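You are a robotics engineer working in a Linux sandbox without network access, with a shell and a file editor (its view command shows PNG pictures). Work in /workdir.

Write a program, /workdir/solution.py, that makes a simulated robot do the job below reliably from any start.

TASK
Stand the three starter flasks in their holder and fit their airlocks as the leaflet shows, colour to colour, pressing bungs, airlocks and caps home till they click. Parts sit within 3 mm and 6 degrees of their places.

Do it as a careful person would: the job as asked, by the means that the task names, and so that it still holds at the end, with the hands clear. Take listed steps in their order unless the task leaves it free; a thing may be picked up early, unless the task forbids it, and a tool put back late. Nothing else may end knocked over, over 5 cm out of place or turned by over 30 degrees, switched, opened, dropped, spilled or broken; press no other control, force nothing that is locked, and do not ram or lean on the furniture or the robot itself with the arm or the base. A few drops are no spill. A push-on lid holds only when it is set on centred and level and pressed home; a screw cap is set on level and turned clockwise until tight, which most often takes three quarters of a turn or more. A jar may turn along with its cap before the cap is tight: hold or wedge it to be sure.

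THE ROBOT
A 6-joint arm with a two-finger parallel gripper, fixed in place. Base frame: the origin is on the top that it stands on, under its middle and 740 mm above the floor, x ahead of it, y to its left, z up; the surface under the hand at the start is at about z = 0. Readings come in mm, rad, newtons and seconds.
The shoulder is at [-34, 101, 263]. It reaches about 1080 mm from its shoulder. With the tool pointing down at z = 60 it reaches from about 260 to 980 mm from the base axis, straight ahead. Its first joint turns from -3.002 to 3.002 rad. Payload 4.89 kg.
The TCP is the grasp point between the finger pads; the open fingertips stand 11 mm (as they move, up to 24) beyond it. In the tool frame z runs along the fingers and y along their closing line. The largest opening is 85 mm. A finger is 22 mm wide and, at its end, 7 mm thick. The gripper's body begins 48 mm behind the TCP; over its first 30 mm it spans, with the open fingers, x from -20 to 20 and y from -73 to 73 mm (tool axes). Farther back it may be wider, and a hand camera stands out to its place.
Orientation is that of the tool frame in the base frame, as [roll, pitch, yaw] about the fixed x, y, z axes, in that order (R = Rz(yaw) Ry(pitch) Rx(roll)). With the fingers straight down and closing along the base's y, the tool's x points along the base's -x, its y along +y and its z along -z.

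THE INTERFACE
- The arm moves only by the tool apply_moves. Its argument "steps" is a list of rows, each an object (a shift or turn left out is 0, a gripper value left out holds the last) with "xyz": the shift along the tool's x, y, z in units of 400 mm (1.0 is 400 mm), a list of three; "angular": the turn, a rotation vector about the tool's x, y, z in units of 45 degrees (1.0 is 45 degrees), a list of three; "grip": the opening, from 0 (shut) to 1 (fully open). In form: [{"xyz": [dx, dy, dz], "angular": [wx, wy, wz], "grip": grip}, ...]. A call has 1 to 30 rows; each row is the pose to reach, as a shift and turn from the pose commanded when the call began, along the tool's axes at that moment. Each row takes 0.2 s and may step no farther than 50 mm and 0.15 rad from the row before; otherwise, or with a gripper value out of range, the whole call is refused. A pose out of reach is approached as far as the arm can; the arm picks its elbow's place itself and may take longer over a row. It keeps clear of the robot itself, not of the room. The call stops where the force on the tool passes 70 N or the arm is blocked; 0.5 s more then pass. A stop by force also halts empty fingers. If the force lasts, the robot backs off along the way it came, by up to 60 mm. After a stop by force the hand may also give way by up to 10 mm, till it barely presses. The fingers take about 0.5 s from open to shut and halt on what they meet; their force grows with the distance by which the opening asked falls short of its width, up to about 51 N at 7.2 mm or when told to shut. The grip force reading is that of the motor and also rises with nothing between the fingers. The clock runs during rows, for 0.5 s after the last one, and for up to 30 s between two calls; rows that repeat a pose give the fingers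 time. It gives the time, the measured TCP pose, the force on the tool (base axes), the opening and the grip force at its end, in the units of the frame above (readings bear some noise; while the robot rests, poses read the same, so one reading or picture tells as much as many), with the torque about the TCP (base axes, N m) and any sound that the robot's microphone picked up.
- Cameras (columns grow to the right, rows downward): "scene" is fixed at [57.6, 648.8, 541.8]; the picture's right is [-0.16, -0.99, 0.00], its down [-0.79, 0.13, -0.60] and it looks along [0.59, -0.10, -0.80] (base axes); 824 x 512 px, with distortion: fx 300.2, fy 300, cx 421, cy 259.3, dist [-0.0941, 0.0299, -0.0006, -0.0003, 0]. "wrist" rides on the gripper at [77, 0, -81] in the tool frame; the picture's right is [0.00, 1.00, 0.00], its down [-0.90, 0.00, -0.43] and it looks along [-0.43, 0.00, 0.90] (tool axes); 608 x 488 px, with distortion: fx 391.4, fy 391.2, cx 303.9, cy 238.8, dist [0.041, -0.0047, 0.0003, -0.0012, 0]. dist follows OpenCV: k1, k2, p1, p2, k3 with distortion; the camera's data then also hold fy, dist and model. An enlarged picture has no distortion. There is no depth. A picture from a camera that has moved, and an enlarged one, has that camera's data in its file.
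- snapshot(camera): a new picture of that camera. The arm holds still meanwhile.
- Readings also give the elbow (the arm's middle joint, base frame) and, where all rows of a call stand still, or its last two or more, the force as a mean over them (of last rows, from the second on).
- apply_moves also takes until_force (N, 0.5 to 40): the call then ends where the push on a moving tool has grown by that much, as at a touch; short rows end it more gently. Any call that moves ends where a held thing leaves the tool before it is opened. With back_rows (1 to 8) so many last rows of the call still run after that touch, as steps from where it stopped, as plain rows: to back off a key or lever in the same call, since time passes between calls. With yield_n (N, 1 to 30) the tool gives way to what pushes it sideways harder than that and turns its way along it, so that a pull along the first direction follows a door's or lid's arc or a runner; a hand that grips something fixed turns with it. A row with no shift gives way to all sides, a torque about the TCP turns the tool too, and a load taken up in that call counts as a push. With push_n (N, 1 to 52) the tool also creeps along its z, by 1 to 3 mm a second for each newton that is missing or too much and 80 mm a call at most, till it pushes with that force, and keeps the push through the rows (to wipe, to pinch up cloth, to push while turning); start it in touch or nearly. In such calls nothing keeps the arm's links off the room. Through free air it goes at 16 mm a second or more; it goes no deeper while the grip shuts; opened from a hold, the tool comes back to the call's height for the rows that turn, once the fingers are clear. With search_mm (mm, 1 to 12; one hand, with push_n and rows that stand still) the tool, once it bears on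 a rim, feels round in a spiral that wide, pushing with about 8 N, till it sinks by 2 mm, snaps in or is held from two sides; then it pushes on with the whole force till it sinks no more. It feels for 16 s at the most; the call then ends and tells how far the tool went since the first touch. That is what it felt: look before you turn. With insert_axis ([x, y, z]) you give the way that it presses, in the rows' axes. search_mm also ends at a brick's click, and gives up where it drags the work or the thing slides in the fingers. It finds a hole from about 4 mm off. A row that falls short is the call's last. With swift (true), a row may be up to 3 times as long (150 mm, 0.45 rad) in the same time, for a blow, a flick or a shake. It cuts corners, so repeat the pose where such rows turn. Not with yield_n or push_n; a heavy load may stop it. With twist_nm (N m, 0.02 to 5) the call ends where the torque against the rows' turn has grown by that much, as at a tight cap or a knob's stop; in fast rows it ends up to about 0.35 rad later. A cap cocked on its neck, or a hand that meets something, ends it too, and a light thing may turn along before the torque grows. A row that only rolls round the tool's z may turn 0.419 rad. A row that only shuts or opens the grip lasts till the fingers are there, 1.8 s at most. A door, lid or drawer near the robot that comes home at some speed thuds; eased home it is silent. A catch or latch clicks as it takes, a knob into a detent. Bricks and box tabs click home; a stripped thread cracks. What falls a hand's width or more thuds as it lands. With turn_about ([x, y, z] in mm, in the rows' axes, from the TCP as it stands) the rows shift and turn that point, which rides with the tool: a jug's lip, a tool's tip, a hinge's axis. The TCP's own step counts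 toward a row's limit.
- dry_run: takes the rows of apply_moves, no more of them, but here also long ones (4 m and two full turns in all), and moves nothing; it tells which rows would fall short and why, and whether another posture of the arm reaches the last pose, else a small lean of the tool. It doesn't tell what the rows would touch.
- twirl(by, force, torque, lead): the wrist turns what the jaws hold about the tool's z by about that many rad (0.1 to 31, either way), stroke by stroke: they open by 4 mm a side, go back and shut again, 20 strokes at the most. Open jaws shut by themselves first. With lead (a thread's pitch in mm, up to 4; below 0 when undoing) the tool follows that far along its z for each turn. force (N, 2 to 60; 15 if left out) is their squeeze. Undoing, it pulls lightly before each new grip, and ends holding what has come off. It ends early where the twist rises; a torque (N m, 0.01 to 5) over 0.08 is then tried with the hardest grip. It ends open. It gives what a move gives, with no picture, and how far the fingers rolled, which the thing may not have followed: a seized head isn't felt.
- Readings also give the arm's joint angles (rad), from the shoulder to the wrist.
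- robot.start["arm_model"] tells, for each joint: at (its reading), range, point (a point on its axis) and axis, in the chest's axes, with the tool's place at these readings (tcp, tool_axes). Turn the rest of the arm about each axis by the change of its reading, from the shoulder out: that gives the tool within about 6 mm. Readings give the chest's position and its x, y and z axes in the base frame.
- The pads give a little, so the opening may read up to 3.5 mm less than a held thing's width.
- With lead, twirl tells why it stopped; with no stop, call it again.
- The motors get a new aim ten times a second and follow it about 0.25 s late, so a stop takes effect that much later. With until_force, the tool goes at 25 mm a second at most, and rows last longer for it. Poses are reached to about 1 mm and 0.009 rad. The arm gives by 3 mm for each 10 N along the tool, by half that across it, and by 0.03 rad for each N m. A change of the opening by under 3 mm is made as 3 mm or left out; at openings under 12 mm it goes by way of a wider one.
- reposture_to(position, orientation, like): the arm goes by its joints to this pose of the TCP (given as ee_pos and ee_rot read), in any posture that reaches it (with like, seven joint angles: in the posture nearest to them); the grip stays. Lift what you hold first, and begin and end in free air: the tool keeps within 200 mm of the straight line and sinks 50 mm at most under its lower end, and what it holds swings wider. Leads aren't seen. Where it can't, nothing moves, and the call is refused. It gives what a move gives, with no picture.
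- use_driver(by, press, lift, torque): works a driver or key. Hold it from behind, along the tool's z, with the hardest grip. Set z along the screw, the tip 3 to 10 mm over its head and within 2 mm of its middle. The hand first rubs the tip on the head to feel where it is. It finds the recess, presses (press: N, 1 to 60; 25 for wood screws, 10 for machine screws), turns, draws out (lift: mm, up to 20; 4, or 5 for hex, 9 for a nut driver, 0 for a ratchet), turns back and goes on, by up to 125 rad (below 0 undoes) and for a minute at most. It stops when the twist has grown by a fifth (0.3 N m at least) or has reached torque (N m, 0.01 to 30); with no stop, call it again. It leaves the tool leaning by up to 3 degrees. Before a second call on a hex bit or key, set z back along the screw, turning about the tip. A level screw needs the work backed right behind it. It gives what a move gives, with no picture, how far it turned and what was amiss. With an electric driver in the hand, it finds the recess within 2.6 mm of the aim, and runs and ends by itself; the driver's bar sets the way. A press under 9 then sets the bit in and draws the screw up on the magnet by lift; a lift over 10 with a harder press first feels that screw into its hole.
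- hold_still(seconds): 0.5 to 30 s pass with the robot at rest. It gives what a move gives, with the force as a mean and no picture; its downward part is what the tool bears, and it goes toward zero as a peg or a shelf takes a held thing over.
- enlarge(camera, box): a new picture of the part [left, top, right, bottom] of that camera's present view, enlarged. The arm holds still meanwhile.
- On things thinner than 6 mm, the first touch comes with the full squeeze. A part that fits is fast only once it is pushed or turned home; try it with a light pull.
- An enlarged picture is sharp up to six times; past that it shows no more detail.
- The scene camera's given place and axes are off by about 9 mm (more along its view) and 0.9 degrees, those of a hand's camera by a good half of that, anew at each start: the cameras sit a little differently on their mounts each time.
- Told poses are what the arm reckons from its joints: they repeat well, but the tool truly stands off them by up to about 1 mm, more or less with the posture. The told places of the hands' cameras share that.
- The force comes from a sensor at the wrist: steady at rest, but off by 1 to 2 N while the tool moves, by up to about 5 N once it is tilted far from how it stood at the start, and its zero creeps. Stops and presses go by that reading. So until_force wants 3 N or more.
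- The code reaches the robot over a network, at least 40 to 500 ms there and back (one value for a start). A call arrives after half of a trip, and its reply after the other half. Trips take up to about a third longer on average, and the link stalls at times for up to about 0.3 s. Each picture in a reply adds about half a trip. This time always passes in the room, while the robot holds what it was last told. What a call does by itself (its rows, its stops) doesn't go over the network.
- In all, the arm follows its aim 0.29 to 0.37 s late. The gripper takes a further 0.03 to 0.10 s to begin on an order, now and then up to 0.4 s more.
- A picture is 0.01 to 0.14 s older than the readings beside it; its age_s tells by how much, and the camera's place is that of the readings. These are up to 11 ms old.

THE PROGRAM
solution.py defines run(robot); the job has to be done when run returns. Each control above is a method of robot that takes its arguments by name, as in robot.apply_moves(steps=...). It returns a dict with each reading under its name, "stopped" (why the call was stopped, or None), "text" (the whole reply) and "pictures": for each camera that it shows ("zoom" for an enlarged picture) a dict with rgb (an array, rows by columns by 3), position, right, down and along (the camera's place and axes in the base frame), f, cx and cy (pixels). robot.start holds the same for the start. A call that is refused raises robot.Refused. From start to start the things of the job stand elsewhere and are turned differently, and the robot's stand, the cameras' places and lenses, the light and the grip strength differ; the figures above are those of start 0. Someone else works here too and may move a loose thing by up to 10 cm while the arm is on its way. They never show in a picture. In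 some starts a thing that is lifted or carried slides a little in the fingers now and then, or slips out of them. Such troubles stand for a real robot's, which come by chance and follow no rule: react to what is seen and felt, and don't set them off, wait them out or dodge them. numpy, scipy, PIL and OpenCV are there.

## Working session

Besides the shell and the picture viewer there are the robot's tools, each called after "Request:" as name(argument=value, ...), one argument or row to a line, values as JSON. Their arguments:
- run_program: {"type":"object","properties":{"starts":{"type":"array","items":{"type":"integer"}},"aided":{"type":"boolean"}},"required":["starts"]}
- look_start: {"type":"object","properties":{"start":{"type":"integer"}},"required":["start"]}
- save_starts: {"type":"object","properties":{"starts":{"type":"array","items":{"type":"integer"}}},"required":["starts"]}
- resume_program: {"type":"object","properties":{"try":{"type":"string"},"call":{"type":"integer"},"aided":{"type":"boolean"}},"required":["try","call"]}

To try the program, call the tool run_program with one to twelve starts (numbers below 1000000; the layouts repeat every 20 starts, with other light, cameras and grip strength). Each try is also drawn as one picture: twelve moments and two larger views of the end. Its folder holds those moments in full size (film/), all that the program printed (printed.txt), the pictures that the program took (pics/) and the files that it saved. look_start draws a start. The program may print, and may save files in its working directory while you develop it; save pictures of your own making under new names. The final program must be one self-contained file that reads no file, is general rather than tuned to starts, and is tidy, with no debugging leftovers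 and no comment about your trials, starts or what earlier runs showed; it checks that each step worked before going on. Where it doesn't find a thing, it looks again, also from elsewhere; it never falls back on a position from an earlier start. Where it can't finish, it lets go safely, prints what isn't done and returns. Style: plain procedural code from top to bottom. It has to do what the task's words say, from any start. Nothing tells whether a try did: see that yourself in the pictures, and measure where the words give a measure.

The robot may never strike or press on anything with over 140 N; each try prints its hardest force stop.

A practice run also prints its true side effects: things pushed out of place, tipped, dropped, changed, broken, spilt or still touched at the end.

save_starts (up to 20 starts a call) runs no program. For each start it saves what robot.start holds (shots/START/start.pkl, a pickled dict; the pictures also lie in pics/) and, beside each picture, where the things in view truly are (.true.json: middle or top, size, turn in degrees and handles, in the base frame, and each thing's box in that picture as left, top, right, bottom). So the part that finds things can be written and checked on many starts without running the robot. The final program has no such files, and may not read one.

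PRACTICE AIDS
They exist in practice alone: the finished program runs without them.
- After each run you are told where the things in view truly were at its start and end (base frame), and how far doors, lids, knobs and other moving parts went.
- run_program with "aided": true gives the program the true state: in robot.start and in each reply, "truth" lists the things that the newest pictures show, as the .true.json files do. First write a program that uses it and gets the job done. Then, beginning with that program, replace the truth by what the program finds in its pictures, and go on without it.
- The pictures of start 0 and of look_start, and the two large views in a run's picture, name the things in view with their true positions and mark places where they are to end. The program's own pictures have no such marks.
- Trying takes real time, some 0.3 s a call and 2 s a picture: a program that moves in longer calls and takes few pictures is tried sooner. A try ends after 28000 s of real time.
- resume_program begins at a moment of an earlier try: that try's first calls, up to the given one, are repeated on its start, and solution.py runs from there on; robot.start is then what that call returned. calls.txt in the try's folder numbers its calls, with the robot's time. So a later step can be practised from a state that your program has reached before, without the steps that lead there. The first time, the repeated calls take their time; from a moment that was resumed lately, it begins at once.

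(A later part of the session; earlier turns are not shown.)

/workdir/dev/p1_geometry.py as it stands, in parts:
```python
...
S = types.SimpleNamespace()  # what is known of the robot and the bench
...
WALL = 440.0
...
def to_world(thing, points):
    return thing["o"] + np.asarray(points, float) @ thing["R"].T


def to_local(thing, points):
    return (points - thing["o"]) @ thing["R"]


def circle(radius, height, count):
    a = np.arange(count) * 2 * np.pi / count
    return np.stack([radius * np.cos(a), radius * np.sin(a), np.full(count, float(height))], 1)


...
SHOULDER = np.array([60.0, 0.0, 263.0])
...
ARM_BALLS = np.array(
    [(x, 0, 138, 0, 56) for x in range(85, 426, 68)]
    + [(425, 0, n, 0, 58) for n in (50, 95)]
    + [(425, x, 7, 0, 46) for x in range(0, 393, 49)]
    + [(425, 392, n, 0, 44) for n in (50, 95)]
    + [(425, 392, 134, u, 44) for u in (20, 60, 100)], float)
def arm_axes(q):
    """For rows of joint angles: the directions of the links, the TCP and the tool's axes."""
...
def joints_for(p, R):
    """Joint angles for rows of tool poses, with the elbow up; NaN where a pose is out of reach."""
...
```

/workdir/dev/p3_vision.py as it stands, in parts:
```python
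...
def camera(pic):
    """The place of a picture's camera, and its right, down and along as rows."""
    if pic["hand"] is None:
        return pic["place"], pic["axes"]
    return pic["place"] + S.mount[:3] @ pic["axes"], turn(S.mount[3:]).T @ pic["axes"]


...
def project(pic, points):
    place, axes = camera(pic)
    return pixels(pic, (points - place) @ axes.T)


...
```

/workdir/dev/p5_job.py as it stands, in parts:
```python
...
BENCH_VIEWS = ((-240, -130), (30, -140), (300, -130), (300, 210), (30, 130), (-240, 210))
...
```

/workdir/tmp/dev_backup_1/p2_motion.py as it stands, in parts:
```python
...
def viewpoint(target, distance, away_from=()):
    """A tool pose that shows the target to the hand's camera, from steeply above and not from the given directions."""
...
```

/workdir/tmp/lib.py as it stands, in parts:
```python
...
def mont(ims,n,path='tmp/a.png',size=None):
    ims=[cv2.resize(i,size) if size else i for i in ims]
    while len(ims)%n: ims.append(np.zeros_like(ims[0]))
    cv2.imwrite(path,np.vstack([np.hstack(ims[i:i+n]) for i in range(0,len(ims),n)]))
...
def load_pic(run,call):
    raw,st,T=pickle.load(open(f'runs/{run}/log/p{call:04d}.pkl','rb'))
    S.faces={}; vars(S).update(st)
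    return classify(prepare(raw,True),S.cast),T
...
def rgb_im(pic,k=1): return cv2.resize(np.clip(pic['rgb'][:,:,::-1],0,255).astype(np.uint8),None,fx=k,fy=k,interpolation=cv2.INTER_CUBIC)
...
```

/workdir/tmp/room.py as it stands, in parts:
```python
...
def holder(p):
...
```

```bash
cd /workdir; cat tmp/lib.py; cat tmp/ed.py; cat tmp/t8.py; cat tmp/t26.py; cat tmp/t14.py; ls runs/043_start35 runs/043_start35/film; grep -v '^    ' runs/043_start35/full.txt | cut -c1-220
```

```text
import sys,time,pickle,os
os.chdir('/workdir')
for f in ('p1_geometry','p2_motion','p3_vision','p4_plan','p5_job'): exec(compile(open(f'dev/{f}.py').read(),f'dev/{f}.py','exec'))
np.set_printoptions(precision=2,suppress=True,linewidth=200)
def reset():
    S.camera_place=np.array([76.9,-.05,-80.2]); S.camera_axes=np.array([[0,1,0],[-.9027,0,-.4303],[-.4303,0,.9027]])
    S.held=S.grasp=None; S.clicked=False; S.opening=85.
    S.fixtures, S.parts, S.faces, S.keep_out = [], [], {}, BENCH_GEAR + UNSEEN
    S.mount, S.mount_slack, S.cast = np.zeros(6), 7.0, np.zeros(2)
    S.random = np.random.default_rng(0)
PAL=np.array([(0,0,255),(0,255,255),(255,80,0),(255,255,255),(0,120,0),(200,0,200),(0,255,0)],np.uint8)
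def overlay(pic,things=None,k=1):
    numbers,faces,looks=draw(pic,known_things() if things is None else things)
    L=cv2.resize(looks[numbers].astype(np.uint8),None,fx=k,fy=k,interpolation=0)
    im=cv2.resize(np.clip(pic['rgb'][:,:,::-1],0,255).astype(np.uint8),None,fx=k,fy=k,interpolation=cv2.INTER_CUBIC)
    e=(cv2.morphologyEx(L,cv2.MORPH_GRADIENT,np.ones((2,2)))>0)
    im[e]=(0,255,0)
    return im
def maps_im(pic):
    return np.clip(pic['maps'][...,:4]@PAL[:4].astype(np.float32)+0.25*pic['rgb'][:,:,::-1],0,255).astype(np.uint8)
def mont(ims,n,path='tmp/a.png',size=None):
    ims=[cv2.resize(i,size) if size else i for i in ims]
    while len(ims)%n: ims.append(np.zeros_like(ims[0]))
    cv2.imwrite(path,np.vstack([np.hstack(ims[i:i+n]) for i in range(0,len(ims),n)]))
NAMES={'flask':'taped flask','bung':'bung','airlock':'banded airlock','bell':'bell','cap':'dust cap'}
def true_of(part,T):
    c=[t for t in T if NAMES[part['kind']] in t['name'] and (part['kind']=='bell' or part['colour'] in t['name'])]
    return min(c,key=lambda t:np.linalg.norm(t['centre']-middle_of(part))) if c else None
def from_truth(T):
    out={}
    for t in T:
        for k,n in NAMES.items():
            if n in t['name'] and (k!='bell' or 'white' in t['name']):
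                c=t['name'].split()[0]; c='red' if c=='white' else c
                if k=='airlock':
                    if t['tilt']!=90 or t['centre'][2]!=17: continue
                    a=level(np.radians(t['yaw']-90))
                else:
                    if t['tilt']>0: continue
                    a=UP
                p=new_thing(k,c,np.array(t['centre'])-a*OUTLINE[k][0][-1]/2,align(UP,a)); p['flat']=True
                out[(t['name'],tuple(t['centre']))]=p
    return list(out.values())
def load_run(run):
    reset(); L=pickle.load(open(f'runs/{run}/log.pkl','rb')); pics=[]; T=[]
    for tag,raw,S.p,S.R,S.width,tr in L:
        pics.append(prepare(raw,tag!='scene')); T+=tr or []
    fit,S.holder=find_holder(pics[:1]); pics=pics[2:]
    grid=to_world(S.holder,grid_of((-380,-300),(400,180),0,10.))
    S.cast=np.median(top_view(pics,[chroma(p) for p in pics],grid).reshape(-1,2),0)-TABLE_CHROMA
    for p in pics: classify(p,S.cast)
    o=S.holder['o']
    fit,S.holder=find_holder(pics,o[:2]-260,o[:2]+260,4.)
    adjust(pics,[on_table(S.holder)],(14,10,6,3,2),True); S.mount_slack=2
    return pics,T
def load_pic(run,call):
    raw,st,T=pickle.load(open(f'runs/{run}/log/p{call:04d}.pkl','rb'))
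    S.faces={}; vars(S).update(st)
    return classify(prepare(raw,True),S.cast),T
def crop(im,pic,P,half,k):
    c=(project(pic,P)*k).astype(int); h=int(half*k)
    im=cv2.copyMakeBorder(im,h,h,h,h,cv2.BORDER_CONSTANT)
    c=np.clip(c,0,np.array(im.shape[1::-1])-2*h)
    return im[c[1]:c[1]+2*h,c[0]:c[0]+2*h]
def rgb_im(pic,k=1): return cv2.resize(np.clip(pic['rgb'][:,:,::-1],0,255).astype(np.uint8),None,fx=k,fy=k,interpolation=cv2.INTER_CUBIC)
def fine_overlay(pic,things,k=4,reach=None):
    im=rgb_im(pic,k)
    for thing,look,outline,pts in outlines(pic,things):
        cv2.polylines(im,[np.round(((outline+0.5)*k-0.5)*16).astype(np.int32)],True,(0,255,0) if look<BARE else (0,140,0),1,cv2.LINE_AA,4)
    if reach:
        pts,n,off=find_edges(pic,draw(pic,known_things()),things,reach)
        for p in project(pic,pts)+n*off[:,None]: cv2.circle(im,tuple(np.round(((p+0.5)*k-0.5)*16).astype(int).tolist()),24,(255,0,255),-1,cv2.LINE_AA,4)
    return im
def load_zoom(run,call):
    raw,st,T=pickle.load(open(f'runs/{run}/log/z{call:04d}.pkl','rb'))
    S.faces={}; vars(S).update(st)
    return raw,T
class Ed:
    def __init__(s,f): s.f='/workdir/dev/'+f+'.py'; s.s=open(s.f).read()
    def rep(s,a,b):
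        assert s.s.count(a)==1,(s.s.count(a),a)
        s.s=s.s.replace(a,b); open(s.f,'w').write(s.s)
    def between(s,a,b,new):
        i=s.s.index(a); j=s.s.index(b,i) if b else len(s.s)
        s.s=s.s[:i]+new+s.s[j:]; open(s.f,'w').write(s.s)
exec(open('/workdir/tmp/lib.py').read())
ims=[]
for c in map(int,sys.argv[2:]):
    pic,T=load_pic(sys.argv[1],c); ims.append(overlay(pic))
mont(ims,3)
# planning-only walk through the job from a run's first checkpoint
exec(open('/workdir/tmp/lib.py').read())
import glob
def fake(part,goals,tag):
    plan=plan_move(part,goals)
    if plan is None: raise Trouble('no plan')
    g,pick,goal=plan; pose=release_pose(g,goal); place=plan_reach(part,pose,g)
    p,R=hand_pose(part,g,pick['spin']); S.opening=S.width=pick['opening']
    r1=find_route(joints_for(S.aim_p,S.aim_R),joints_for(p+pick['away'],R))
    S.held,S.grasp,part['state']=part,g,'held'; S.opening=0; S.width=g['width']
    p2,R2=hand_pose(pose,g,place['spin'])
    r2=find_route(joints_for(p+HOVER*pick['out'],R),joints_for(p2+HOVER*place['out'],R2))
    S.held=S.grasp=None; S.aim_p,S.aim_R=p2+place['away'],R2; S.p,S.R=S.aim_p,S.aim_R
    part.update(goal)
    tot=g['cost']+pick['cost']+place['cost']
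    out.append(f"{tag}{part['colour'][0]}{part['kind'][:2]} {tot:.0f}"+(f"({g['lowest']},{np.degrees(np.arctan2(-g['R'][0,2],-g['R'][2,2])):.0f}:{g['cost']:.0f}+{pick['cost']:.0f}+{place['cost']:.0f})" if tot>50 else '')+(' NOROUTE1' if r1 is None else '')+(' NOROUTE2' if r2 is None else ''))
def fit(part): fake(part,[seat_of(part)],'')
def move_aside(part): fake(part,free_spots(part),'ASIDE ')
def search(part,*a): part['failures']=99; raise Trouble('lost')
for run in sys.argv[1:]:
    fs=sorted(glob.glob(f'runs/{run}/log/c*.pkl'))
    if not fs: continue
    S.faces={}; vars(S).update(pickle.load(open(fs[0],'rb'))); S.keep_out=BENCH_GEAR
    for p in S.parts: p['failures']=0
    out=[]; t=time.time(); work(); print(run,f'{time.time()-t:.0f}s',', '.join(out))
exec(open('/workdir/tmp/lib.py').read())
def why(part,pose,grasp):
    fitted = pose["state"] == "fitted"
    touching = [part] + (column(part["colour"]) if fitted else [])
    width, spins = WIDTHS[part["kind"]], np.arange(48) * np.pi / 24
    p, R = hand_pose(pose, grasp, spins)
    q=joints_for(p,R); ok=in_range(q)
    if not ok.any(): return 'range'
    f,r=clearance(q[ok],width,None,touching)
    f2,r2=clearance(q[ok],width+9,None,touching)
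    i=np.argmax(np.minimum(f-2,r-7))
    return f'n{ok.sum()} f {f[i]:.1f}/{f2[i]:.1f} r {r[i]:.1f} {"OK" if plan_reach(part,pose,grasp) else ""}'
for run,c,kind,col in (('039_start23',344,'cap','blue'),('039_start24',233,'airlock','blue')):
    S.faces={}; vars(S).update(pickle.load(open(f'runs/{run}/log/c{c:04d}.pkl','rb')))
    part=part_named(kind,col); print(part['o'],to_local(S.holder,part['o']),axis_of(part),[(f['kind'],to_local(S.holder,f['o'])) for f in S.fixtures])
    print(sorted((round(distance_to(t,to_world(part,skin(part))).min()),t['kind'],t['colour']) for t in known_things() if t is not part)[:5])
    for g in grasps_for(part,HOLDS[kind]):
        print(g['lowest'],round(np.degrees(np.arctan2(-g['R'][0, 2], -g['R'][2, 2]))),'pick',why(part,part,g),'| place',why(part,seat_of(part),g))
runs/043_start35:
calls.txt
film
film.png
full.txt
log
pics
printed.txt
solution.py

runs/043_start35/film:
00_0s.png
01_24s.png
02_82s.png
03_107s.png
04_132s.png
05_167s.png
06_198s.png
07_248s.png
08_294s.png
09_367s.png
10_430s.png
11_520s.png
survey [242.8 540.4  -0. ] [ 0.3  6.1 -1.5] [-0.2 -0.1  0.2] ['leaflet', 'stand'] lost []
  plan yellow flask: lean -0 lowest 113 cost 0+6 open 53.0 away [-0. -0. 70.]
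  plan blue bung: lean -0 lowest 22 cost 0+0 open 56.0 away [-0. -0. 70.]
  plan blue airlock: lean -90 lowest 52 cost 0+0 open 51.5 away [-1.6 -1.  70. ]
  plan bell: lean -0 lowest 33 cost 0+0 open 39.5 away [-0.  0. 70.]
  plan yellow airlock: lean -90 lowest 58 cost 25+27 open 51.5 away [-6.8 17.  67.6]
== aside yellow airlock yellow call 17 t 28.7 cpu 34
  plan yellow airlock: lean -90 lowest 58 cost 25+27 open 51.5 away [-6.8 17.  67.6]
  look 20: moved 1.4 [yellow airlock est [230.4 630.6  25.9] tilt 93.0 err [-0.6  0.6  0.9] true tilt 93 z [2.0, 49.0]]
  load 27: shift [-0.7 -0.1  0.5] turn [-0.   0.3 -0. ] [yellow airlock est [518.6 243.   63.7] tilt 89.7 err [1.6 0.  0.7] true tilt 90 z [46.0, 81.0]]
  look 32: moved 3.3 [yellow airlock est [518.6 239.6  17. ] tilt 90.0 err [ 0.6  0.6 -0. ] true tilt 90 z [-3.0, 38.0]]
  done [yellow airlock est [518.6 239.6  17. ] tilt 90.0 err [ 0.6  0.6 -0. ] true tilt 90 z [-3.0, 38.0]]
  plan yellow flask: lean -0 lowest 113 cost 0+6 open 53.0 away [-0. -0. 70.]
  plan blue bung: lean -0 lowest 22 cost 0+0 open 56.0 away [-0. -0. 70.]
  plan blue airlock: lean -90 lowest 52 cost 0+0 open 51.5 away [-1.6 -1.  70. ]
  plan bell: lean -0 lowest 33 cost 0+0 open 39.5 away [-0.  0. 70.]
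  plan blue flask: lean 15 lowest 113 cost 4+5 open 53.0 away [11.  14.4 67.6]
== fit blue flask blue call 32 t 88.8 cpu 38
  plan blue flask: lean 15 lowest 113 cost 4+5 open 53.0 away [11.  14.4 67.6]
  look 34: moved 0.8 [blue flask est [266.3 168.9  70. ] tilt 0.0 err [-0.7 -0.1  0. ] true tilt 0 z [0.0, 140.0]]
  load 40: shift [-0.2 -0.1 -0.1] turn [ 0.  -0.1  0. ] [blue flask est [244.5 650.  121. ] tilt 0.3 err [-0.5 -0.   1. ] true tilt 1 z [50.0, 191.0]]
  settled 49 height -0.87
  done NO CLICK [blue flask est [243.1 648.1  76.1] tilt 0.2 err [0.1 0.1 0.1] true tilt 0 z [6.0, 146.0]]
  plan yellow flask: lean -0 lowest 113 cost 0+6 open 53.0 away [-0. -0. 70.]
  plan blue bung: lean -0 lowest 22 cost 0+0 open 56.0 away [-0. -0. 70.]
  plan blue airlock: lean -90 lowest 52 cost 0+0 open 51.5 away [-1.6 -1.  70. ]
  plan bell: lean -0 lowest 33 cost 0+0 open 39.5 away [-0.  0. 70.]
  plan yellow flask: lean -0 lowest 113 cost 0+6 open 53.0 away [-0. -0. 70.]
== fit yellow flask yellow call 53 t 128.2 cpu 41
  plan yellow flask: lean -0 lowest 113 cost 0+6 open 53.0 away [-0. -0. 70.]
  look 55: moved 0.1 [yellow flask est [117.8 437.1  70. ] tilt 0.0 err [-0.2  0.1 -0. ] true tilt 0 z [0.0, 140.0]]
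  load 61: shift [ 0.2  0.  -1.2] turn [-0.1  0.2 -0. ] [yellow flask est [237.4 546.2 125.8] tilt 4.4 err [-0.6  0.2  0.8] true tilt 4 z [50.0, 199.0]]
  settled 70 height 0.31
  done NO CLICK [yellow flask est [240.6 543.5  78.4] tilt 4.1 err [-0.4  0.5  0.4] true tilt 4 z [4.0, 153.0]]
  plan blue bung: lean -0 lowest 22 cost 0+0 open 56.0 away [-0. -0. 70.]
  plan blue airlock: lean -90 lowest 52 cost 0+0 open 51.5 away [-1.6 -1.  70. ]
  plan bell: lean -0 lowest 33 cost 0+0 open 39.5 away [-0.  0. 70.]
  plan red flask: lean -0 lowest 113 cost 0+6 open 53.0 away [ 0. -0. 70.]
== fit red flask red call 74 t 162.1 cpu 43
  plan red flask: lean -0 lowest 113 cost 0+6 open 53.0 away [ 0. -0. 70.]
  look 76: moved 0.5 [red flask est [446.7 384.8  70. ] tilt 0.0 err [-0.3 -0.2  0. ] true tilt 0 z [0.0, 140.0]]
  load 82: shift [ 0.4 -0.1 -0.4] turn [-0.2  0.1 -0. ] [red flask est [242.6 431.2 122.6] tilt 0.2 err [0.6 0.2 0.6] true tilt 0 z [52.0, 192.0]]
  settled 91 height -0.6
  done NO CLICK [red flask est [243.3 432.   76.5] tilt 0.7 err [ 0.3 -0.   0.5] true tilt 0 z [6.0, 146.0]]
  plan blue bung: lean -0 lowest 22 cost 0+0 open 56.0 away [-0. -0. 70.]
== fit blue bung blue call 95 t 197.9 cpu 44
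  plan blue bung: lean -0 lowest 22 cost 0+0 open 56.0 away [-0. -0. 70.]
  look 97: moved 0.4 [blue bung est [124.6 539.7  16. ] tilt 0.0 err [ 0.6  0.7 -0. ] true tilt 0 z [0.0, 32.0]]
  load 103: shift [ 0.6 -0.  -0.3] turn [-0.  -0.  -0.2] [blue bung est [242.6 647.  188.4] tilt 0.1 err [-0.4  0.   0.4] true tilt 0 z [172.0, 204.0]] [blue flask est [242.9 647.8  76.1] tilt 0.2 err [-0.1 -0.2  0.1] tr
  done clicked [blue bung est [243.3 647.8 142.1] tilt 0.2 err [ 0.3 -0.2  0.1] true tilt 0 z [126.0, 158.0]]
  plan yellow bung: lean -12 lowest 22 cost 3+2 open 56.0 away [ -0.  -14.6  68.5]
== fit yellow bung yellow call 112 t 221.0 cpu 45
  plan yellow bung: lean -12 lowest 22 cost 3+2 open 56.0 away [ -0.  -14.6  68.5]
  look 114: moved 0.5 [yellow bung est [317.6 916.4  16. ] tilt 0.0 err [-0.4 -0.6  0. ] true tilt 0 z [0.0, 32.0]]
  load 120: shift [ 1.6  0.  -0.8] turn [ 0.  -0.  -0.1] [yellow bung est [234.1 549.2 190.8] tilt 4.0 err [0.1 0.2 0.8] true tilt 4 z [172.0, 207.0]] [yellow flask est [241.  543.3  78.4] tilt 4.0 err [-0.   0.3  0.4] t
  done clicked [yellow bung est [237.3 546.4 144.3] tilt 4.1 err [ 0.3 -0.6  0.3] true tilt 4 z [126.0, 162.0]]
  plan red bung: lean -0 lowest 22 cost 0+0 open 56.0 away [-0. -0. 70.]
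== fit red bung red call 131 t 248.0 cpu 46
  plan red bung: lean -0 lowest 22 cost 0+0 open 56.0 away [-0. -0. 70.]
  look 133: moved 0.7 [red bung est [184.9 845.2  16. ] tilt 0.0 err [-0.1  0.2  0. ] true tilt 0 z [0.0, 32.0]]
  load 139: shift [ 0.8 -0.1 -0.8] turn [ 0.  -0.1 -0.2] [red bung est [243.2 429.6 189.8] tilt 0.5 err [-0.8 -0.4  0.8] true tilt 0 z [173.0, 205.0]] [red flask est [242.9 431.8  76.4] tilt 0.7 err [-0.1 -0.2  0.4] true
  done clicked [red bung est [243.5 431.4 142.5] tilt 0.3 err [ 0.5 -0.6  0.5] true tilt 0 z [126.0, 158.0]]
  plan blue airlock: lean -90 lowest 52 cost 0+0 open 51.5 away [-1.6 -1.  70. ]
== fit blue airlock blue call 151 t 274.9 cpu 47
  plan blue airlock: lean -90 lowest 52 cost 0+0 open 51.5 away [-1.6 -1.  70. ]
  look 153: moved 5.2 [blue airlock est [351.9 779.9  16.3] tilt 90.1 err [-0.1  0.9 -0.7] true tilt 90 z [0.0, 34.0]]
  plan blue airlock: lean -90 lowest 52 cost 0+0 open 51.5 away [-0.1  0.  70. ]
  look 155: moved 0.4 [blue airlock est [352.  779.8  16.6] tilt 89.9 err [-0.   0.8 -0.4] true tilt 90 z [0.0, 34.0]]
  load 161: shift [ 0.6 -0.  -1.1] turn [-0.  -0.2  0.1] [blue airlock est [245.9 645.9 222.1] tilt 0.2 err [ 1.9 -0.1 -1.9] true tilt 0 z [177.0, 271.0]] [blue bung est [246.2 647.3 141.9] tilt 0.6 err [ 3.2 -0.7 -0.1] 
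  done clicked [blue airlock est [246.6 647.2 176.8] tilt 0.7 err [ 3.6 -0.8 -0.2] true tilt 0 z [130.0, 224.0]]
  plan yellow airlock: lean -75 lowest 52 cost 0+2 open 51.5 away [-15.1 -10.5  67.5]
== fit yellow airlock yellow call 173 t 307.3 cpu 50
  plan yellow airlock: lean -75 lowest 52 cost 0+2 open 51.5 away [-15.1 -10.5  67.5]
  look 175: moved 0.3 [yellow airlock est [518.5 239.8  17. ] tilt 90.0 err [ 0.5  0.8 -0. ] true tilt 90 z [-3.0, 38.0]]
  load 181: shift [ 0.6  0.  -0.6] turn [ 0. -0.  0.] [yellow airlock est [234.5 549.6 224.7] tilt 4.1 err [ 1.5 -0.4 -1.3] true tilt 4 z [177.0, 274.0]] [yellow bung est [238.6 546.  144.2] tilt 4.0 err [ 1.6 -1.   0.2]
  done clicked [yellow airlock est [237.1 547.4 179.1] tilt 4.0 err [ 2.1 -0.6  0.1] true tilt 4 z [131.0, 228.0]]
  plan red airlock: lean -90 lowest 38 cost 8+6 open 51.5 away [12.   2.  68.9]
== fit red airlock red call 192 t 338.0 cpu 52
  plan red airlock: lean -90 lowest 38 cost 8+6 open 51.5 away [12.   2.  68.9]
  look 194: moved 1.1 [red airlock est [-32.9 869.9  17. ] tilt 90.0 err [ 0.1  0.9 -0. ] true tilt 90 z [0.0, 34.0]]
  load 200: shift [ 0.8 -0.1 -0.8] turn [ 0.   0.3 -0.1] [red airlock est [246.3 431.2 221.9] tilt 0.4 err [ 1.3  1.2 -2.1] true tilt 0 z [177.0, 271.0]] [red bung est [246.5 433.2 142.2] tilt 0.5 err [3.5 1.2 0.2] true 
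  done clicked [red airlock est [246.7 433.4 177. ] tilt 0.5 err [3.7 1.4 0. ] true tilt 0 z [130.0, 224.0]]
  plan bell: lean -0 lowest 33 cost 0+0 open 39.5 away [-0.  0. 70.]
== fit bell blue call 216 t 379.0 cpu 54
  plan bell: lean -0 lowest 33 cost 0+0 open 39.5 away [-0.  0. 70.]
  look 218: moved 0.7 [bell est [332.6 545.4  21. ] tilt 0.0 err [-0.4  0.4 -0. ] true tilt 0 z [0.0, 42.0]]
  load 224: shift [ 0.9  0.1 -0.6] turn [-0.1  0.1  0. ] [bell est [247.4 647.1 260.3] tilt 0.7 err [-0.6  1.1  0.3] true tilt 1 z [238.0, 281.0]] [blue airlock est [242.7 648.7 176.9] tilt 0.1 err [-0.3  0.7 -0.1] true 
  done NO CLICK [bell est [242.7 648.8 184.9] tilt 0.1 err [ 0.7  0.8 -0.1] true tilt 0 z [164.0, 206.0]]
  plan bell: lean 24 lowest 33 cost 6+5 open 39.5 away [-14.2 -24.7  63.9]
== fit bell yellow call 230 t 400.4 cpu 55
  plan bell: lean 24 lowest 33 cost 6+5 open 39.5 away [-14.2 -24.7  63.9]
  look 232: moved 0.5 [bell est [137.1 961.9  21. ] tilt 0.0 err [-0.9 -0.1  0. ] true tilt 0 z [0.0, 42.0]]
  load 238: shift [-0.3 -0.1 -0.5] turn [ 0. -0. -0.] [bell est [234.4 550.7 262.6] tilt 4.0 err [0.4 0.7 0.6] true tilt 4 z [240.0, 284.0]] [yellow airlock est [235.1 548.7 179.1] tilt 4.4 err [0.1 0.7 0.1] true tilt 4 
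  done NO CLICK [bell est [234.7 549.1 187.1] tilt 4.4 err [ 3.7 -0.9  0.1] true tilt 4 z [165.0, 209.0]]
  plan bell: lean -0 lowest 33 cost 0+0 open 39.5 away [ 0. -0. 70.]
== fit bell red call 244 t 422.5 cpu 56
  plan bell: lean -0 lowest 33 cost 0+0 open 39.5 away [ 0. -0. 70.]
  look 246: moved 0.9 [bell est [104.5 707.8  21. ] tilt 0.0 err [-0.5  0.8 -0. ] true tilt 0 z [0.0, 42.0]]
  load 252: shift [ 1.  -0.1 -0.6] turn [-0.   0.1 -0. ] [bell est [247.8 433.5 260.7] tilt 0.3 err [-0.2  0.5  0.7] true tilt 0 z [239.0, 281.0]] [red airlock est [242.9 432.3 177.1] tilt 0.0 err [-0.1  0.3  0.1] true t
  done NO CLICK [bell est [242.9 432.3 185.1] tilt 0.0 err [0.9 0.3 0.1] true tilt 0 z [164.0, 206.0]]
  plan blue cap: lean 12 lowest 1.5 cost 3+2 open 59.0 away [  0.  -14.6  68.5]
== fit blue cap blue call 258 t 442.4 cpu 57
  plan blue cap: lean 12 lowest 1.5 cost 3+2 open 59.0 away [  0.  -14.6  68.5]
  look 260: moved 1.0 [blue cap est [445.6 836.1   6. ] tilt 0.0 err [-0.4  0.1  0. ] true tilt 0 z [0.0, 12.0]]
  load 266: shift [ 0.4 -0.   0.2] turn [-0.  0.  0.] [blue cap est [242.  648.6 267.3] tilt 0.4 err [-1.   0.6  0.3] true tilt 1 z [261.0, 274.0]] [blue airlock est [242.8 648.5 177. ] tilt 0.2 err [-0.2  0.5  0. ] true
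  done clicked [blue cap est [242.6 648.5 221. ] tilt 0.3 err [-0.4  0.5  0. ] true tilt 0 z [215.0, 227.0]]
  plan yellow cap: lean 24 lowest 1.5 cost 6+3 open 59.0 away [24.7 14.2 63.9]
== fit yellow cap yellow call 275 t 466.0 cpu 59
  plan yellow cap: lean 24 lowest 1.5 cost 6+3 open 59.0 away [24.7 14.2 63.9]
  look 277: moved 0.5 [yellow cap est [164.1 778.3   6. ] tilt 0.0 err [0.1 0.3 0. ] true tilt 0 z [0.0, 12.0]]
  load 283: shift [-0.1  0.  -0.3] turn [-0. -0.  0.] [yellow cap est [229.8 553.3 269.6] tilt 4.9 err [-0.2  0.3  0.6] true tilt 5 z [261.0, 278.0]] [yellow airlock est [235.1 549.1 179.2] tilt 4.6 err [0.1 0.1 0.2] tru
  done clicked [yellow cap est [232.6 551.3 223.2] tilt 4.6 err [-0.4  0.3  0.2] true tilt 4 z [215.0, 231.0]]
  plan red cap: lean -12 lowest 1.5 cost 3+2 open 59.0 away [-13.4  -5.6  68.5]
== fit red cap red call 292 t 489.8 cpu 60
  plan red cap: lean -12 lowest 1.5 cost 3+2 open 59.0 away [-13.4  -5.6  68.5]
  look 294: moved 0.8 [red cap est [108.  623.1   6. ] tilt 0.0 err [-1.   0.1 -0. ] true tilt 0 z [0.0, 12.0]]
  load 300: shift [ 0.7 -0.   1. ] turn [0. 0. 0.] [red cap est [243.  431.6 265.6] tilt 0.3 err [-1.   0.6 -0.4] true tilt 0 z [260.0, 273.0]] [red airlock est [242.5 432.4 177.2] tilt 0.2 err [-0.5  0.4  0.2] true tilt
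  done clicked [red cap est [242.7 432.9 221.2] tilt 0.1 err [-1.3  0.9  0.2] true tilt 0 z [215.0, 227.0]]
END red tilt 0 [6.0, 146.0] centre in holder [-0.4 -1.2 76. ] est [-0.1 -0.8 76.2]
END yellow tilt 4 [4.0, 153.0] centre in holder [ 2.6  1.8 78. ] est [ 3.   1.4 78.6]
END blue tilt 0 [6.0, 146.0] centre in holder [-0.4 -0.2 76. ] est [-0.6 -0.5 76. ]
cpu 62
```

View /workdir/runs/043_start35/film.png

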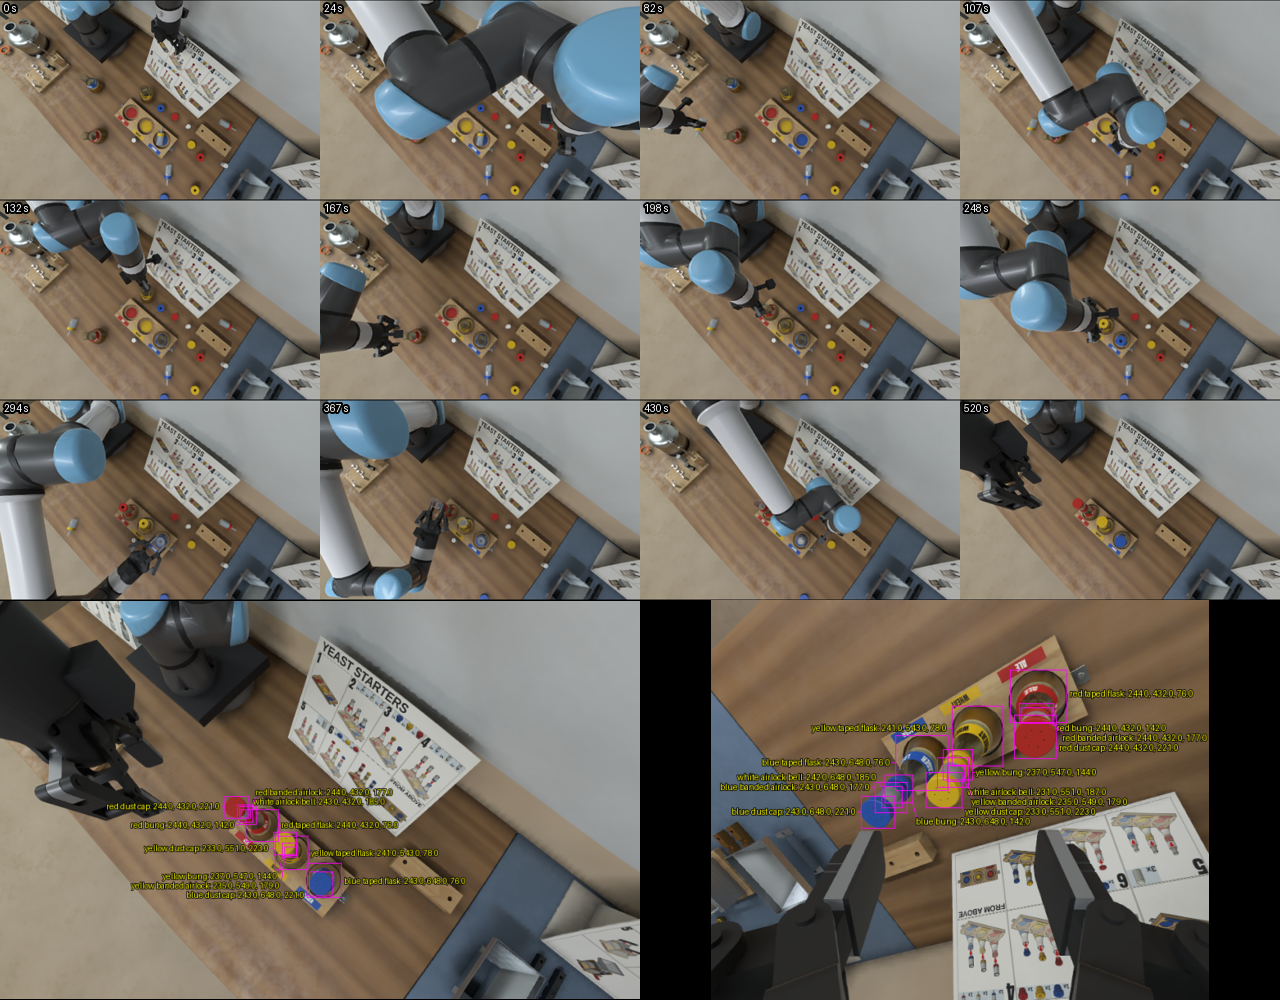

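```bash
cd /workdir; head -40 runs/043_start35/full.txt | cut -c1-200; head -30 runs/043_start35/calls.txt | cut -c1-200; cat runs/043_start35/printed.txt | tail -8 | cut -c1-300
```

```text
    1 t3.4 n3  p [-54.  432.9 360. ] off [-0.3 -0.6  0. ] F [ 0.2 -0.3 -0.4] T [0.05, 0.02, 0.02] w 85.3  
    2 t6.5 n12  p [218.6 520.9 380.2] off [ 0.1 -0.1 -0.2] F [ 0.8 -0.7 -0.3] T [0.09, 0.1, 0.05] w 85.3  
    4 t11.6 n2  p [138.2 531.5 377.8] off [-0.7  0.   0.1] F [ 1.  -1.   0.2] T [0.13, 0.14, 0.05] w 85.3  
    6 t16.0 n3  p [118.1 423.  354.2] off [0. 0. 0.] F [ 0.1 -0.2  0.3] T [0.03, 0.03, 0.01] w 85.3  stopped in row 3: the arm was blocked (upper arm on somethin
    7 t18.1 n6  p [121.6 422.9 352.8] off [0. 0. 0.] F [ 0.4 -0.4  0.1] T [0.06, 0.05, 0.01] w 85.3  stopped in row 2: the arm was blocked (upper arm on somethin
    8 t20.0 n6  p [336.8 525.8 375.6] off [0.  0.2 0.7] F [ 0.8 -0.7 -0.3] T [0.09, 0.06, 0.05] w 85.3  
    10 t22.0 n5  p [326.4 724.4 357.8] off [-0.4  0.2  0. ] F [ 1.4 -2.1  0.3] T [0.21, 0.14, 0.12] w 85.3  
    12 t24.4 n6  p [ 67.  784.5 374.6] off [-0.5  0.1  0.1] F [ 1.1 -0.9  0.3] T [0.1, 0.14, 0.01] w 85.3  
    14 t26.8 n7  p [243.2 643.4 223.4] off [ 0.6  0.1 -0.1] F [-0.5  0.2  0.1] T [0.01, -0.08, 0.06] w 85.3  
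    16 t28.7 n5  p [344.2 576.1 219.7] off [-0.  -0.3  0.7] F [-0.1 -0.5  0.3] T [0.06, 0.0, 0.0] w 85.3  
survey [242.8 540.4  -0. ] [ 0.3  6.1 -1.5] [-0.2 -0.1  0.2] ['leaflet', 'stand'] lost []
  plan yellow flask: lean -0 lowest 113 cost 0+6 open 53.0 away [-0. -0. 70.]
  plan blue bung: lean -0 lowest 22 cost 0+0 open 56.0 away [-0. -0. 70.]
  plan blue airlock: lean -90 lowest 52 cost 0+0 open 51.5 away [-1.6 -1.  70. ]
  plan bell: lean -0 lowest 33 cost 0+0 open 39.5 away [-0.  0. 70.]
  plan yellow airlock: lean -90 lowest 58 cost 25+27 open 51.5 away [-6.8 17.  67.6]
== aside yellow airlock yellow call 17 t 28.7 cpu 34
  plan yellow airlock: lean -90 lowest 58 cost 25+27 open 51.5 away [-6.8 17.  67.6]
    19 t68.5 n45  p [241.3 663.7 109.9] off [0.7 0.5 0.3] F [-0.1  0.3 -0.5] T [-0.01, -0.05, 0.04] w 51.8  
  look 20: moved 1.4 [yellow airlock est [230.4 630.6  25.9] tilt 93.0 err [-0.6  0.6  0.9] true tilt 93 z [2.0, 49.0]]
    21 t70.1 n2  p [244.6 653.9  76.6] off [ 0.2 -0.6  0.1] F [-0.2  0.1  0.1] T [0.01, -0.06, 0.06] w 51.8  
    22 t72.2 n2 {'until_force': 8} p [247.9 647.1  43.5] off [ 0.7 -0.3  0.5] F [-0.4  0.2  0.5] T [0.03, -0.08, 0.05] w 51.8  
    23 t73.5 n1  p [247.4 647.5  43.8] off [0.2 0.1 0.8] F [ 0.2 -0.4  1.1] T [-0.01, -0.03, 0.07] w 34.6  
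    24 t74.8 n3  p [247.2 647.6  89. ] off [ 0.   0.2 -0. ] F [-0.3  0.2 -0.6] T [0.0, -0.07, 0.04] w 34.6 h [190.4 605.9  73.5]  
    26 t82.9 n31  p [497.8 232.3  84. ] off [0.3 0.1 1.2] F [ 0.2 -0.4 -0.2] T [0.08, 0.01, 0.02] w 34.6 h [560.2 262.6  64.1]  
  load 27: shift [-0.7 -0.1  0.5] turn [-0.   0.3 -0. ] [yellow airlock est [518.6 243.   63.7] tilt 89.7 err [1.6 0.  0.7] true tilt 90 z [46.0, 81.0]]
    28 t84.4 n2  p [496.5 231.3  48.7] off [ 0.4 -0.3  0.7] F [ 0.3 -0.5  0.1] T [0.08, 0.04, 0.03] w 34.6 h [559.7 261.9  28.6]  
    29 t85.9 n1 {'until_force': 4} p [496.7 231.4  37.4] off [0. 0. 0.] F [-0.1 -0.4  0.5] T [0.02, -0.01, 0.01] w 34.6 h [559.8 262.1  17.3]  stopped in row 1: the force on the tool changed by as muc
    30 t87.0 n1  p [496.6 231.4  37.4] off [-0.1  0.   0. ] F [ 0.1 -0.3  0.3] T [0.03, -0.01, 0.03] w 51.8  
    31 t88.8 n5  p [497.7 228.8 107.4] off [-0.4  0.3  0.1] F [ 0.  -0.1  0. ] T [0.02, 0.02, 0.04] w 51.8  
  look 32: moved 3.3 [yellow airlock est [518.6 239.6  17. ] tilt 90.0 err [ 0.6  0.6 -0. ] true tilt 90 z [-3.0, 38.0]]
  done [yellow airlock est [518.6 239.6  17. ] tilt 90.0 err [ 0.6  0.6 -0. ] true tilt 90 z [-3.0, 38.0]]
  plan yellow flask: lean -0 lowest 113 cost 0+6 open 53.0 away [-0. -0. 70.]
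  plan blue bung: lean -0 lowest 22 cost 0+0 open 56.0 away [-0. -0. 70.]
  plan blue airlock: lean -90 lowest 52 cost 0+0 open 51.5 away [-1.6 -1.  70. ]
  plan bell: lean -0 lowest 33 cost 0+0 open 39.5 away [-0.  0. 70.]
  plan blue flask: lean 15 lowest 113 cost 4+5 open 53.0 away [11.  14.4 67.6]
== fit blue flask blue call 32 t 88.8 cpu 38
  plan blue flask: lean 15 lowest 113 cost 4+5 open 53.0 away [11.  14.4 67.6]
    33 t96.2 n23  p [278.1 187.8 205.7] off [-0.4  1.9  0.2] F [-0.2  0.4 -0.1] T [-0.03, -0.05, 0.04] w 51.8  
1 3.4 s apply_moves
2 6.5 s apply_moves
3 6.7 s snapshot
4 11.6 s apply_moves
5 11.7 s snapshot
6 16.0 s apply_moves
7 18.1 s apply_moves
8 20.0 s apply_moves
9 20.2 s snapshot
10 22.0 s apply_moves
11 22.2 s snapshot
12 24.4 s apply_moves
13 24.5 s snapshot
14 26.8 s apply_moves
15 26.9 s snapshot
16 28.7 s apply_moves
17 28.8 s snapshot
18 64.8 s apply_moves
19 68.5 s apply_moves
20 68.8 s snapshot
21 70.1 s apply_moves
22 72.2 s apply_moves
23 73.5 s apply_moves
24 74.8 s apply_moves
25 82.0 s apply_moves
26 82.9 s apply_moves
27 83.0 s snapshot
28 84.4 s apply_moves
29 85.9 s apply_moves
30 87.0 s apply_moves
END red tilt 0 [6.0, 146.0] centre in holder [-0.4 -1.2 76. ] est [-0.1 -0.8 76.2]
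END yellow tilt 4 [4.0, 153.0] centre in holder [ 2.6  1.8 78. ] est [ 3.   1.4 78.6]
END blue tilt 0 [6.0, 146.0] centre in holder [-0.4 -0.2 76. ] est [-0.6 -0.5 76. ]
cpu 62
All three flasks stand in the holder with their airlocks fitted.
```

```bash
cd /workdir; cat > tmp/t30.py <<'E'
exec(open('/workdir/tmp/lib.py').read())
import glob
for c in (3,5,9):
    pic,T=load_pic('043_start35',c)
    print(c,S.p,S.holder['o'],np.degrees(np.arctan2(S.holder['R'][1,0],S.holder['R'][0,0])))
pic,T=load_pic('043_start35',5)
p0,R0=S.p,S.R
places = [to_world(S.holder, (x, y, 0)) for x, y in BENCH_VIEWS]
print(places)
q=joints_for(S.p,S.R); print(q)
for pl in places:
    try:
        p,R=viewpoint(pl,480)
    except Trouble: print('no'); continue
    q=joints_for(p,R)
    links,_,_=arm_axes(q[None])
    pts=SHOULDER+ARM_BALLS[:,:4]@links
    b=to_local(S.holder,pts)[0]
    print(p,q,(WALL-b[:,1]-ARM_BALLS[:,4]).round(0)[:8], pts[0,5])
E
python tmp/t30.py; grep -h "blocked" runs/0[34]*/full.txt | cut -c1-220 | head; grep -n "blocked" -r runs/043_start35/printed.txt | head -3
```

```text
3 [217.67 520.09 380.03] [232. 544.   0.] 89.99999999999999
5 [138.   530.41 377.94] [242.79 547.93  -0.  ] 90.23174174846247
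9 [335.48 524.77 375.29] [242.79 547.93  -0.  ] 90.23174174846247
[array([373.76, 308.46,  -0.  ]), array([382.67, 578.5 ,   0.  ]), array([371.58, 848.46,   0.  ]), array([ 31.58, 847.08,   0.  ]), array([112.67, 577.41,   0.  ]), array([ 33.76, 307.08,  -0.  ])]
[ 1.07 -0.08  1.93  2.12  1.35  2.68]
[350.11 361.85 376.88] [ 0.63 -0.18  1.96  1.96  1.63  2.72] [106.  96.  86.  77.  67.  57. 107.  81.] [-82.08  66.86 681.35]
[333.22 538.8  376.07] [0.87 0.08 1.81 2.28 1.56 2.96] [ 98. 101. 105. 108. 111. 115. 180. 146.] [-24.54 114.02 686.7 ]
[326.78 724.22 357.79] [0.98 0.43 1.5  2.46 1.36 2.57] [105. 121. 137. 153. 168. 184. 255. 218.] [ 44.5  223.52 649.61]
[ 54.9  717.09 357.79] [1.28 0.31 1.66 2.45 1.25 2.37] [ 74.  80.  86.  92.  98. 104. 187. 144.] [-35.31 163.64 667.73]
[138.89 531.48 377.7 ] [ 1.07 -0.08  1.93  2.13  1.35  2.68] [ 75.  73.  70.  67.  65.  62. 137.  98.] [-76.9  37.5 686.7]
[114.08 397.46 361.71] [ 0.98 -0.22  1.96  1.61  1.4   2.54] [ 74.  66.  58.  49.  41.  33. 104.  66.] [-106.17   -0.35  677.8 ]
    10 t19.6 n8  p [ 78.2 371.3 373.2] off [0. 0. 0.] F [0.8 0.5 0.3] T [-0.04, 0.1, 0.0] w 85.2  stopped in row 8: the arm was blocked; the commanded pose is
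    2 t5.3 n15  p [446.9  66.6 401.3] off [0. 0. 0.] F [ 0.4  0.7 -0.3] T [-0.11, 0.07, -0.01] w 85.2  stopped in row 5: the arm was blocked; the commanded pose is
    6 t16.0 n3  p [118.1 423.  354.2] off [0. 0. 0.] F [ 0.1 -0.2  0.3] T [0.03, 0.03, 0.01] w 85.3  stopped in row 3: the arm was blocked (upper arm on somethin
    7 t18.1 n6  p [121.6 422.9 352.8] off [0. 0. 0.] F [ 0.4 -0.4  0.1] T [0.06, 0.05, 0.01] w 85.3  stopped in row 2: the arm was blocked (upper arm on somethin
```

```bash
cd /workdir; grep -l "blocked" runs/0[34]*/full.txt; cat > tmp/t31.py <<'E'
exec(open('/workdir/tmp/lib.py').read())
import glob
ims=[]
for run,cs in (('043_start35',(13,5,3)),('043_start30',(5,7,9,11,13,15))):
  pic,T=load_pic(run,20 if run[-1]=='5' else 17); H=S.holder; m=S.mount
  for c in cs:
    try: pic,T=load_pic(run,c)
    except Exception as e: continue
    S.holder=H; S.mount=m
    im=rgb_im(pic)
    for y,col in ((400,(0,0,255)),(440,(0,255,0)),(480,(255,0,0))):
        P=to_world(H,[(x,y,0) for x in range(-900,900,20)])
        place,axes=camera(pic); ok=((P-place)@axes.T)[:,2]>50
        for p in project(pic,P[ok]): cv2.circle(im,tuple(np.clip(p,-1e4,1e4).astype(int).tolist()),2,col,-1)
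    ims.append(im)
mont(ims,3)
E
python tmp/t31.py
```

```text
runs/043_start28/full.txt
runs/043_start33/full.txt
runs/043_start35/full.txt
```

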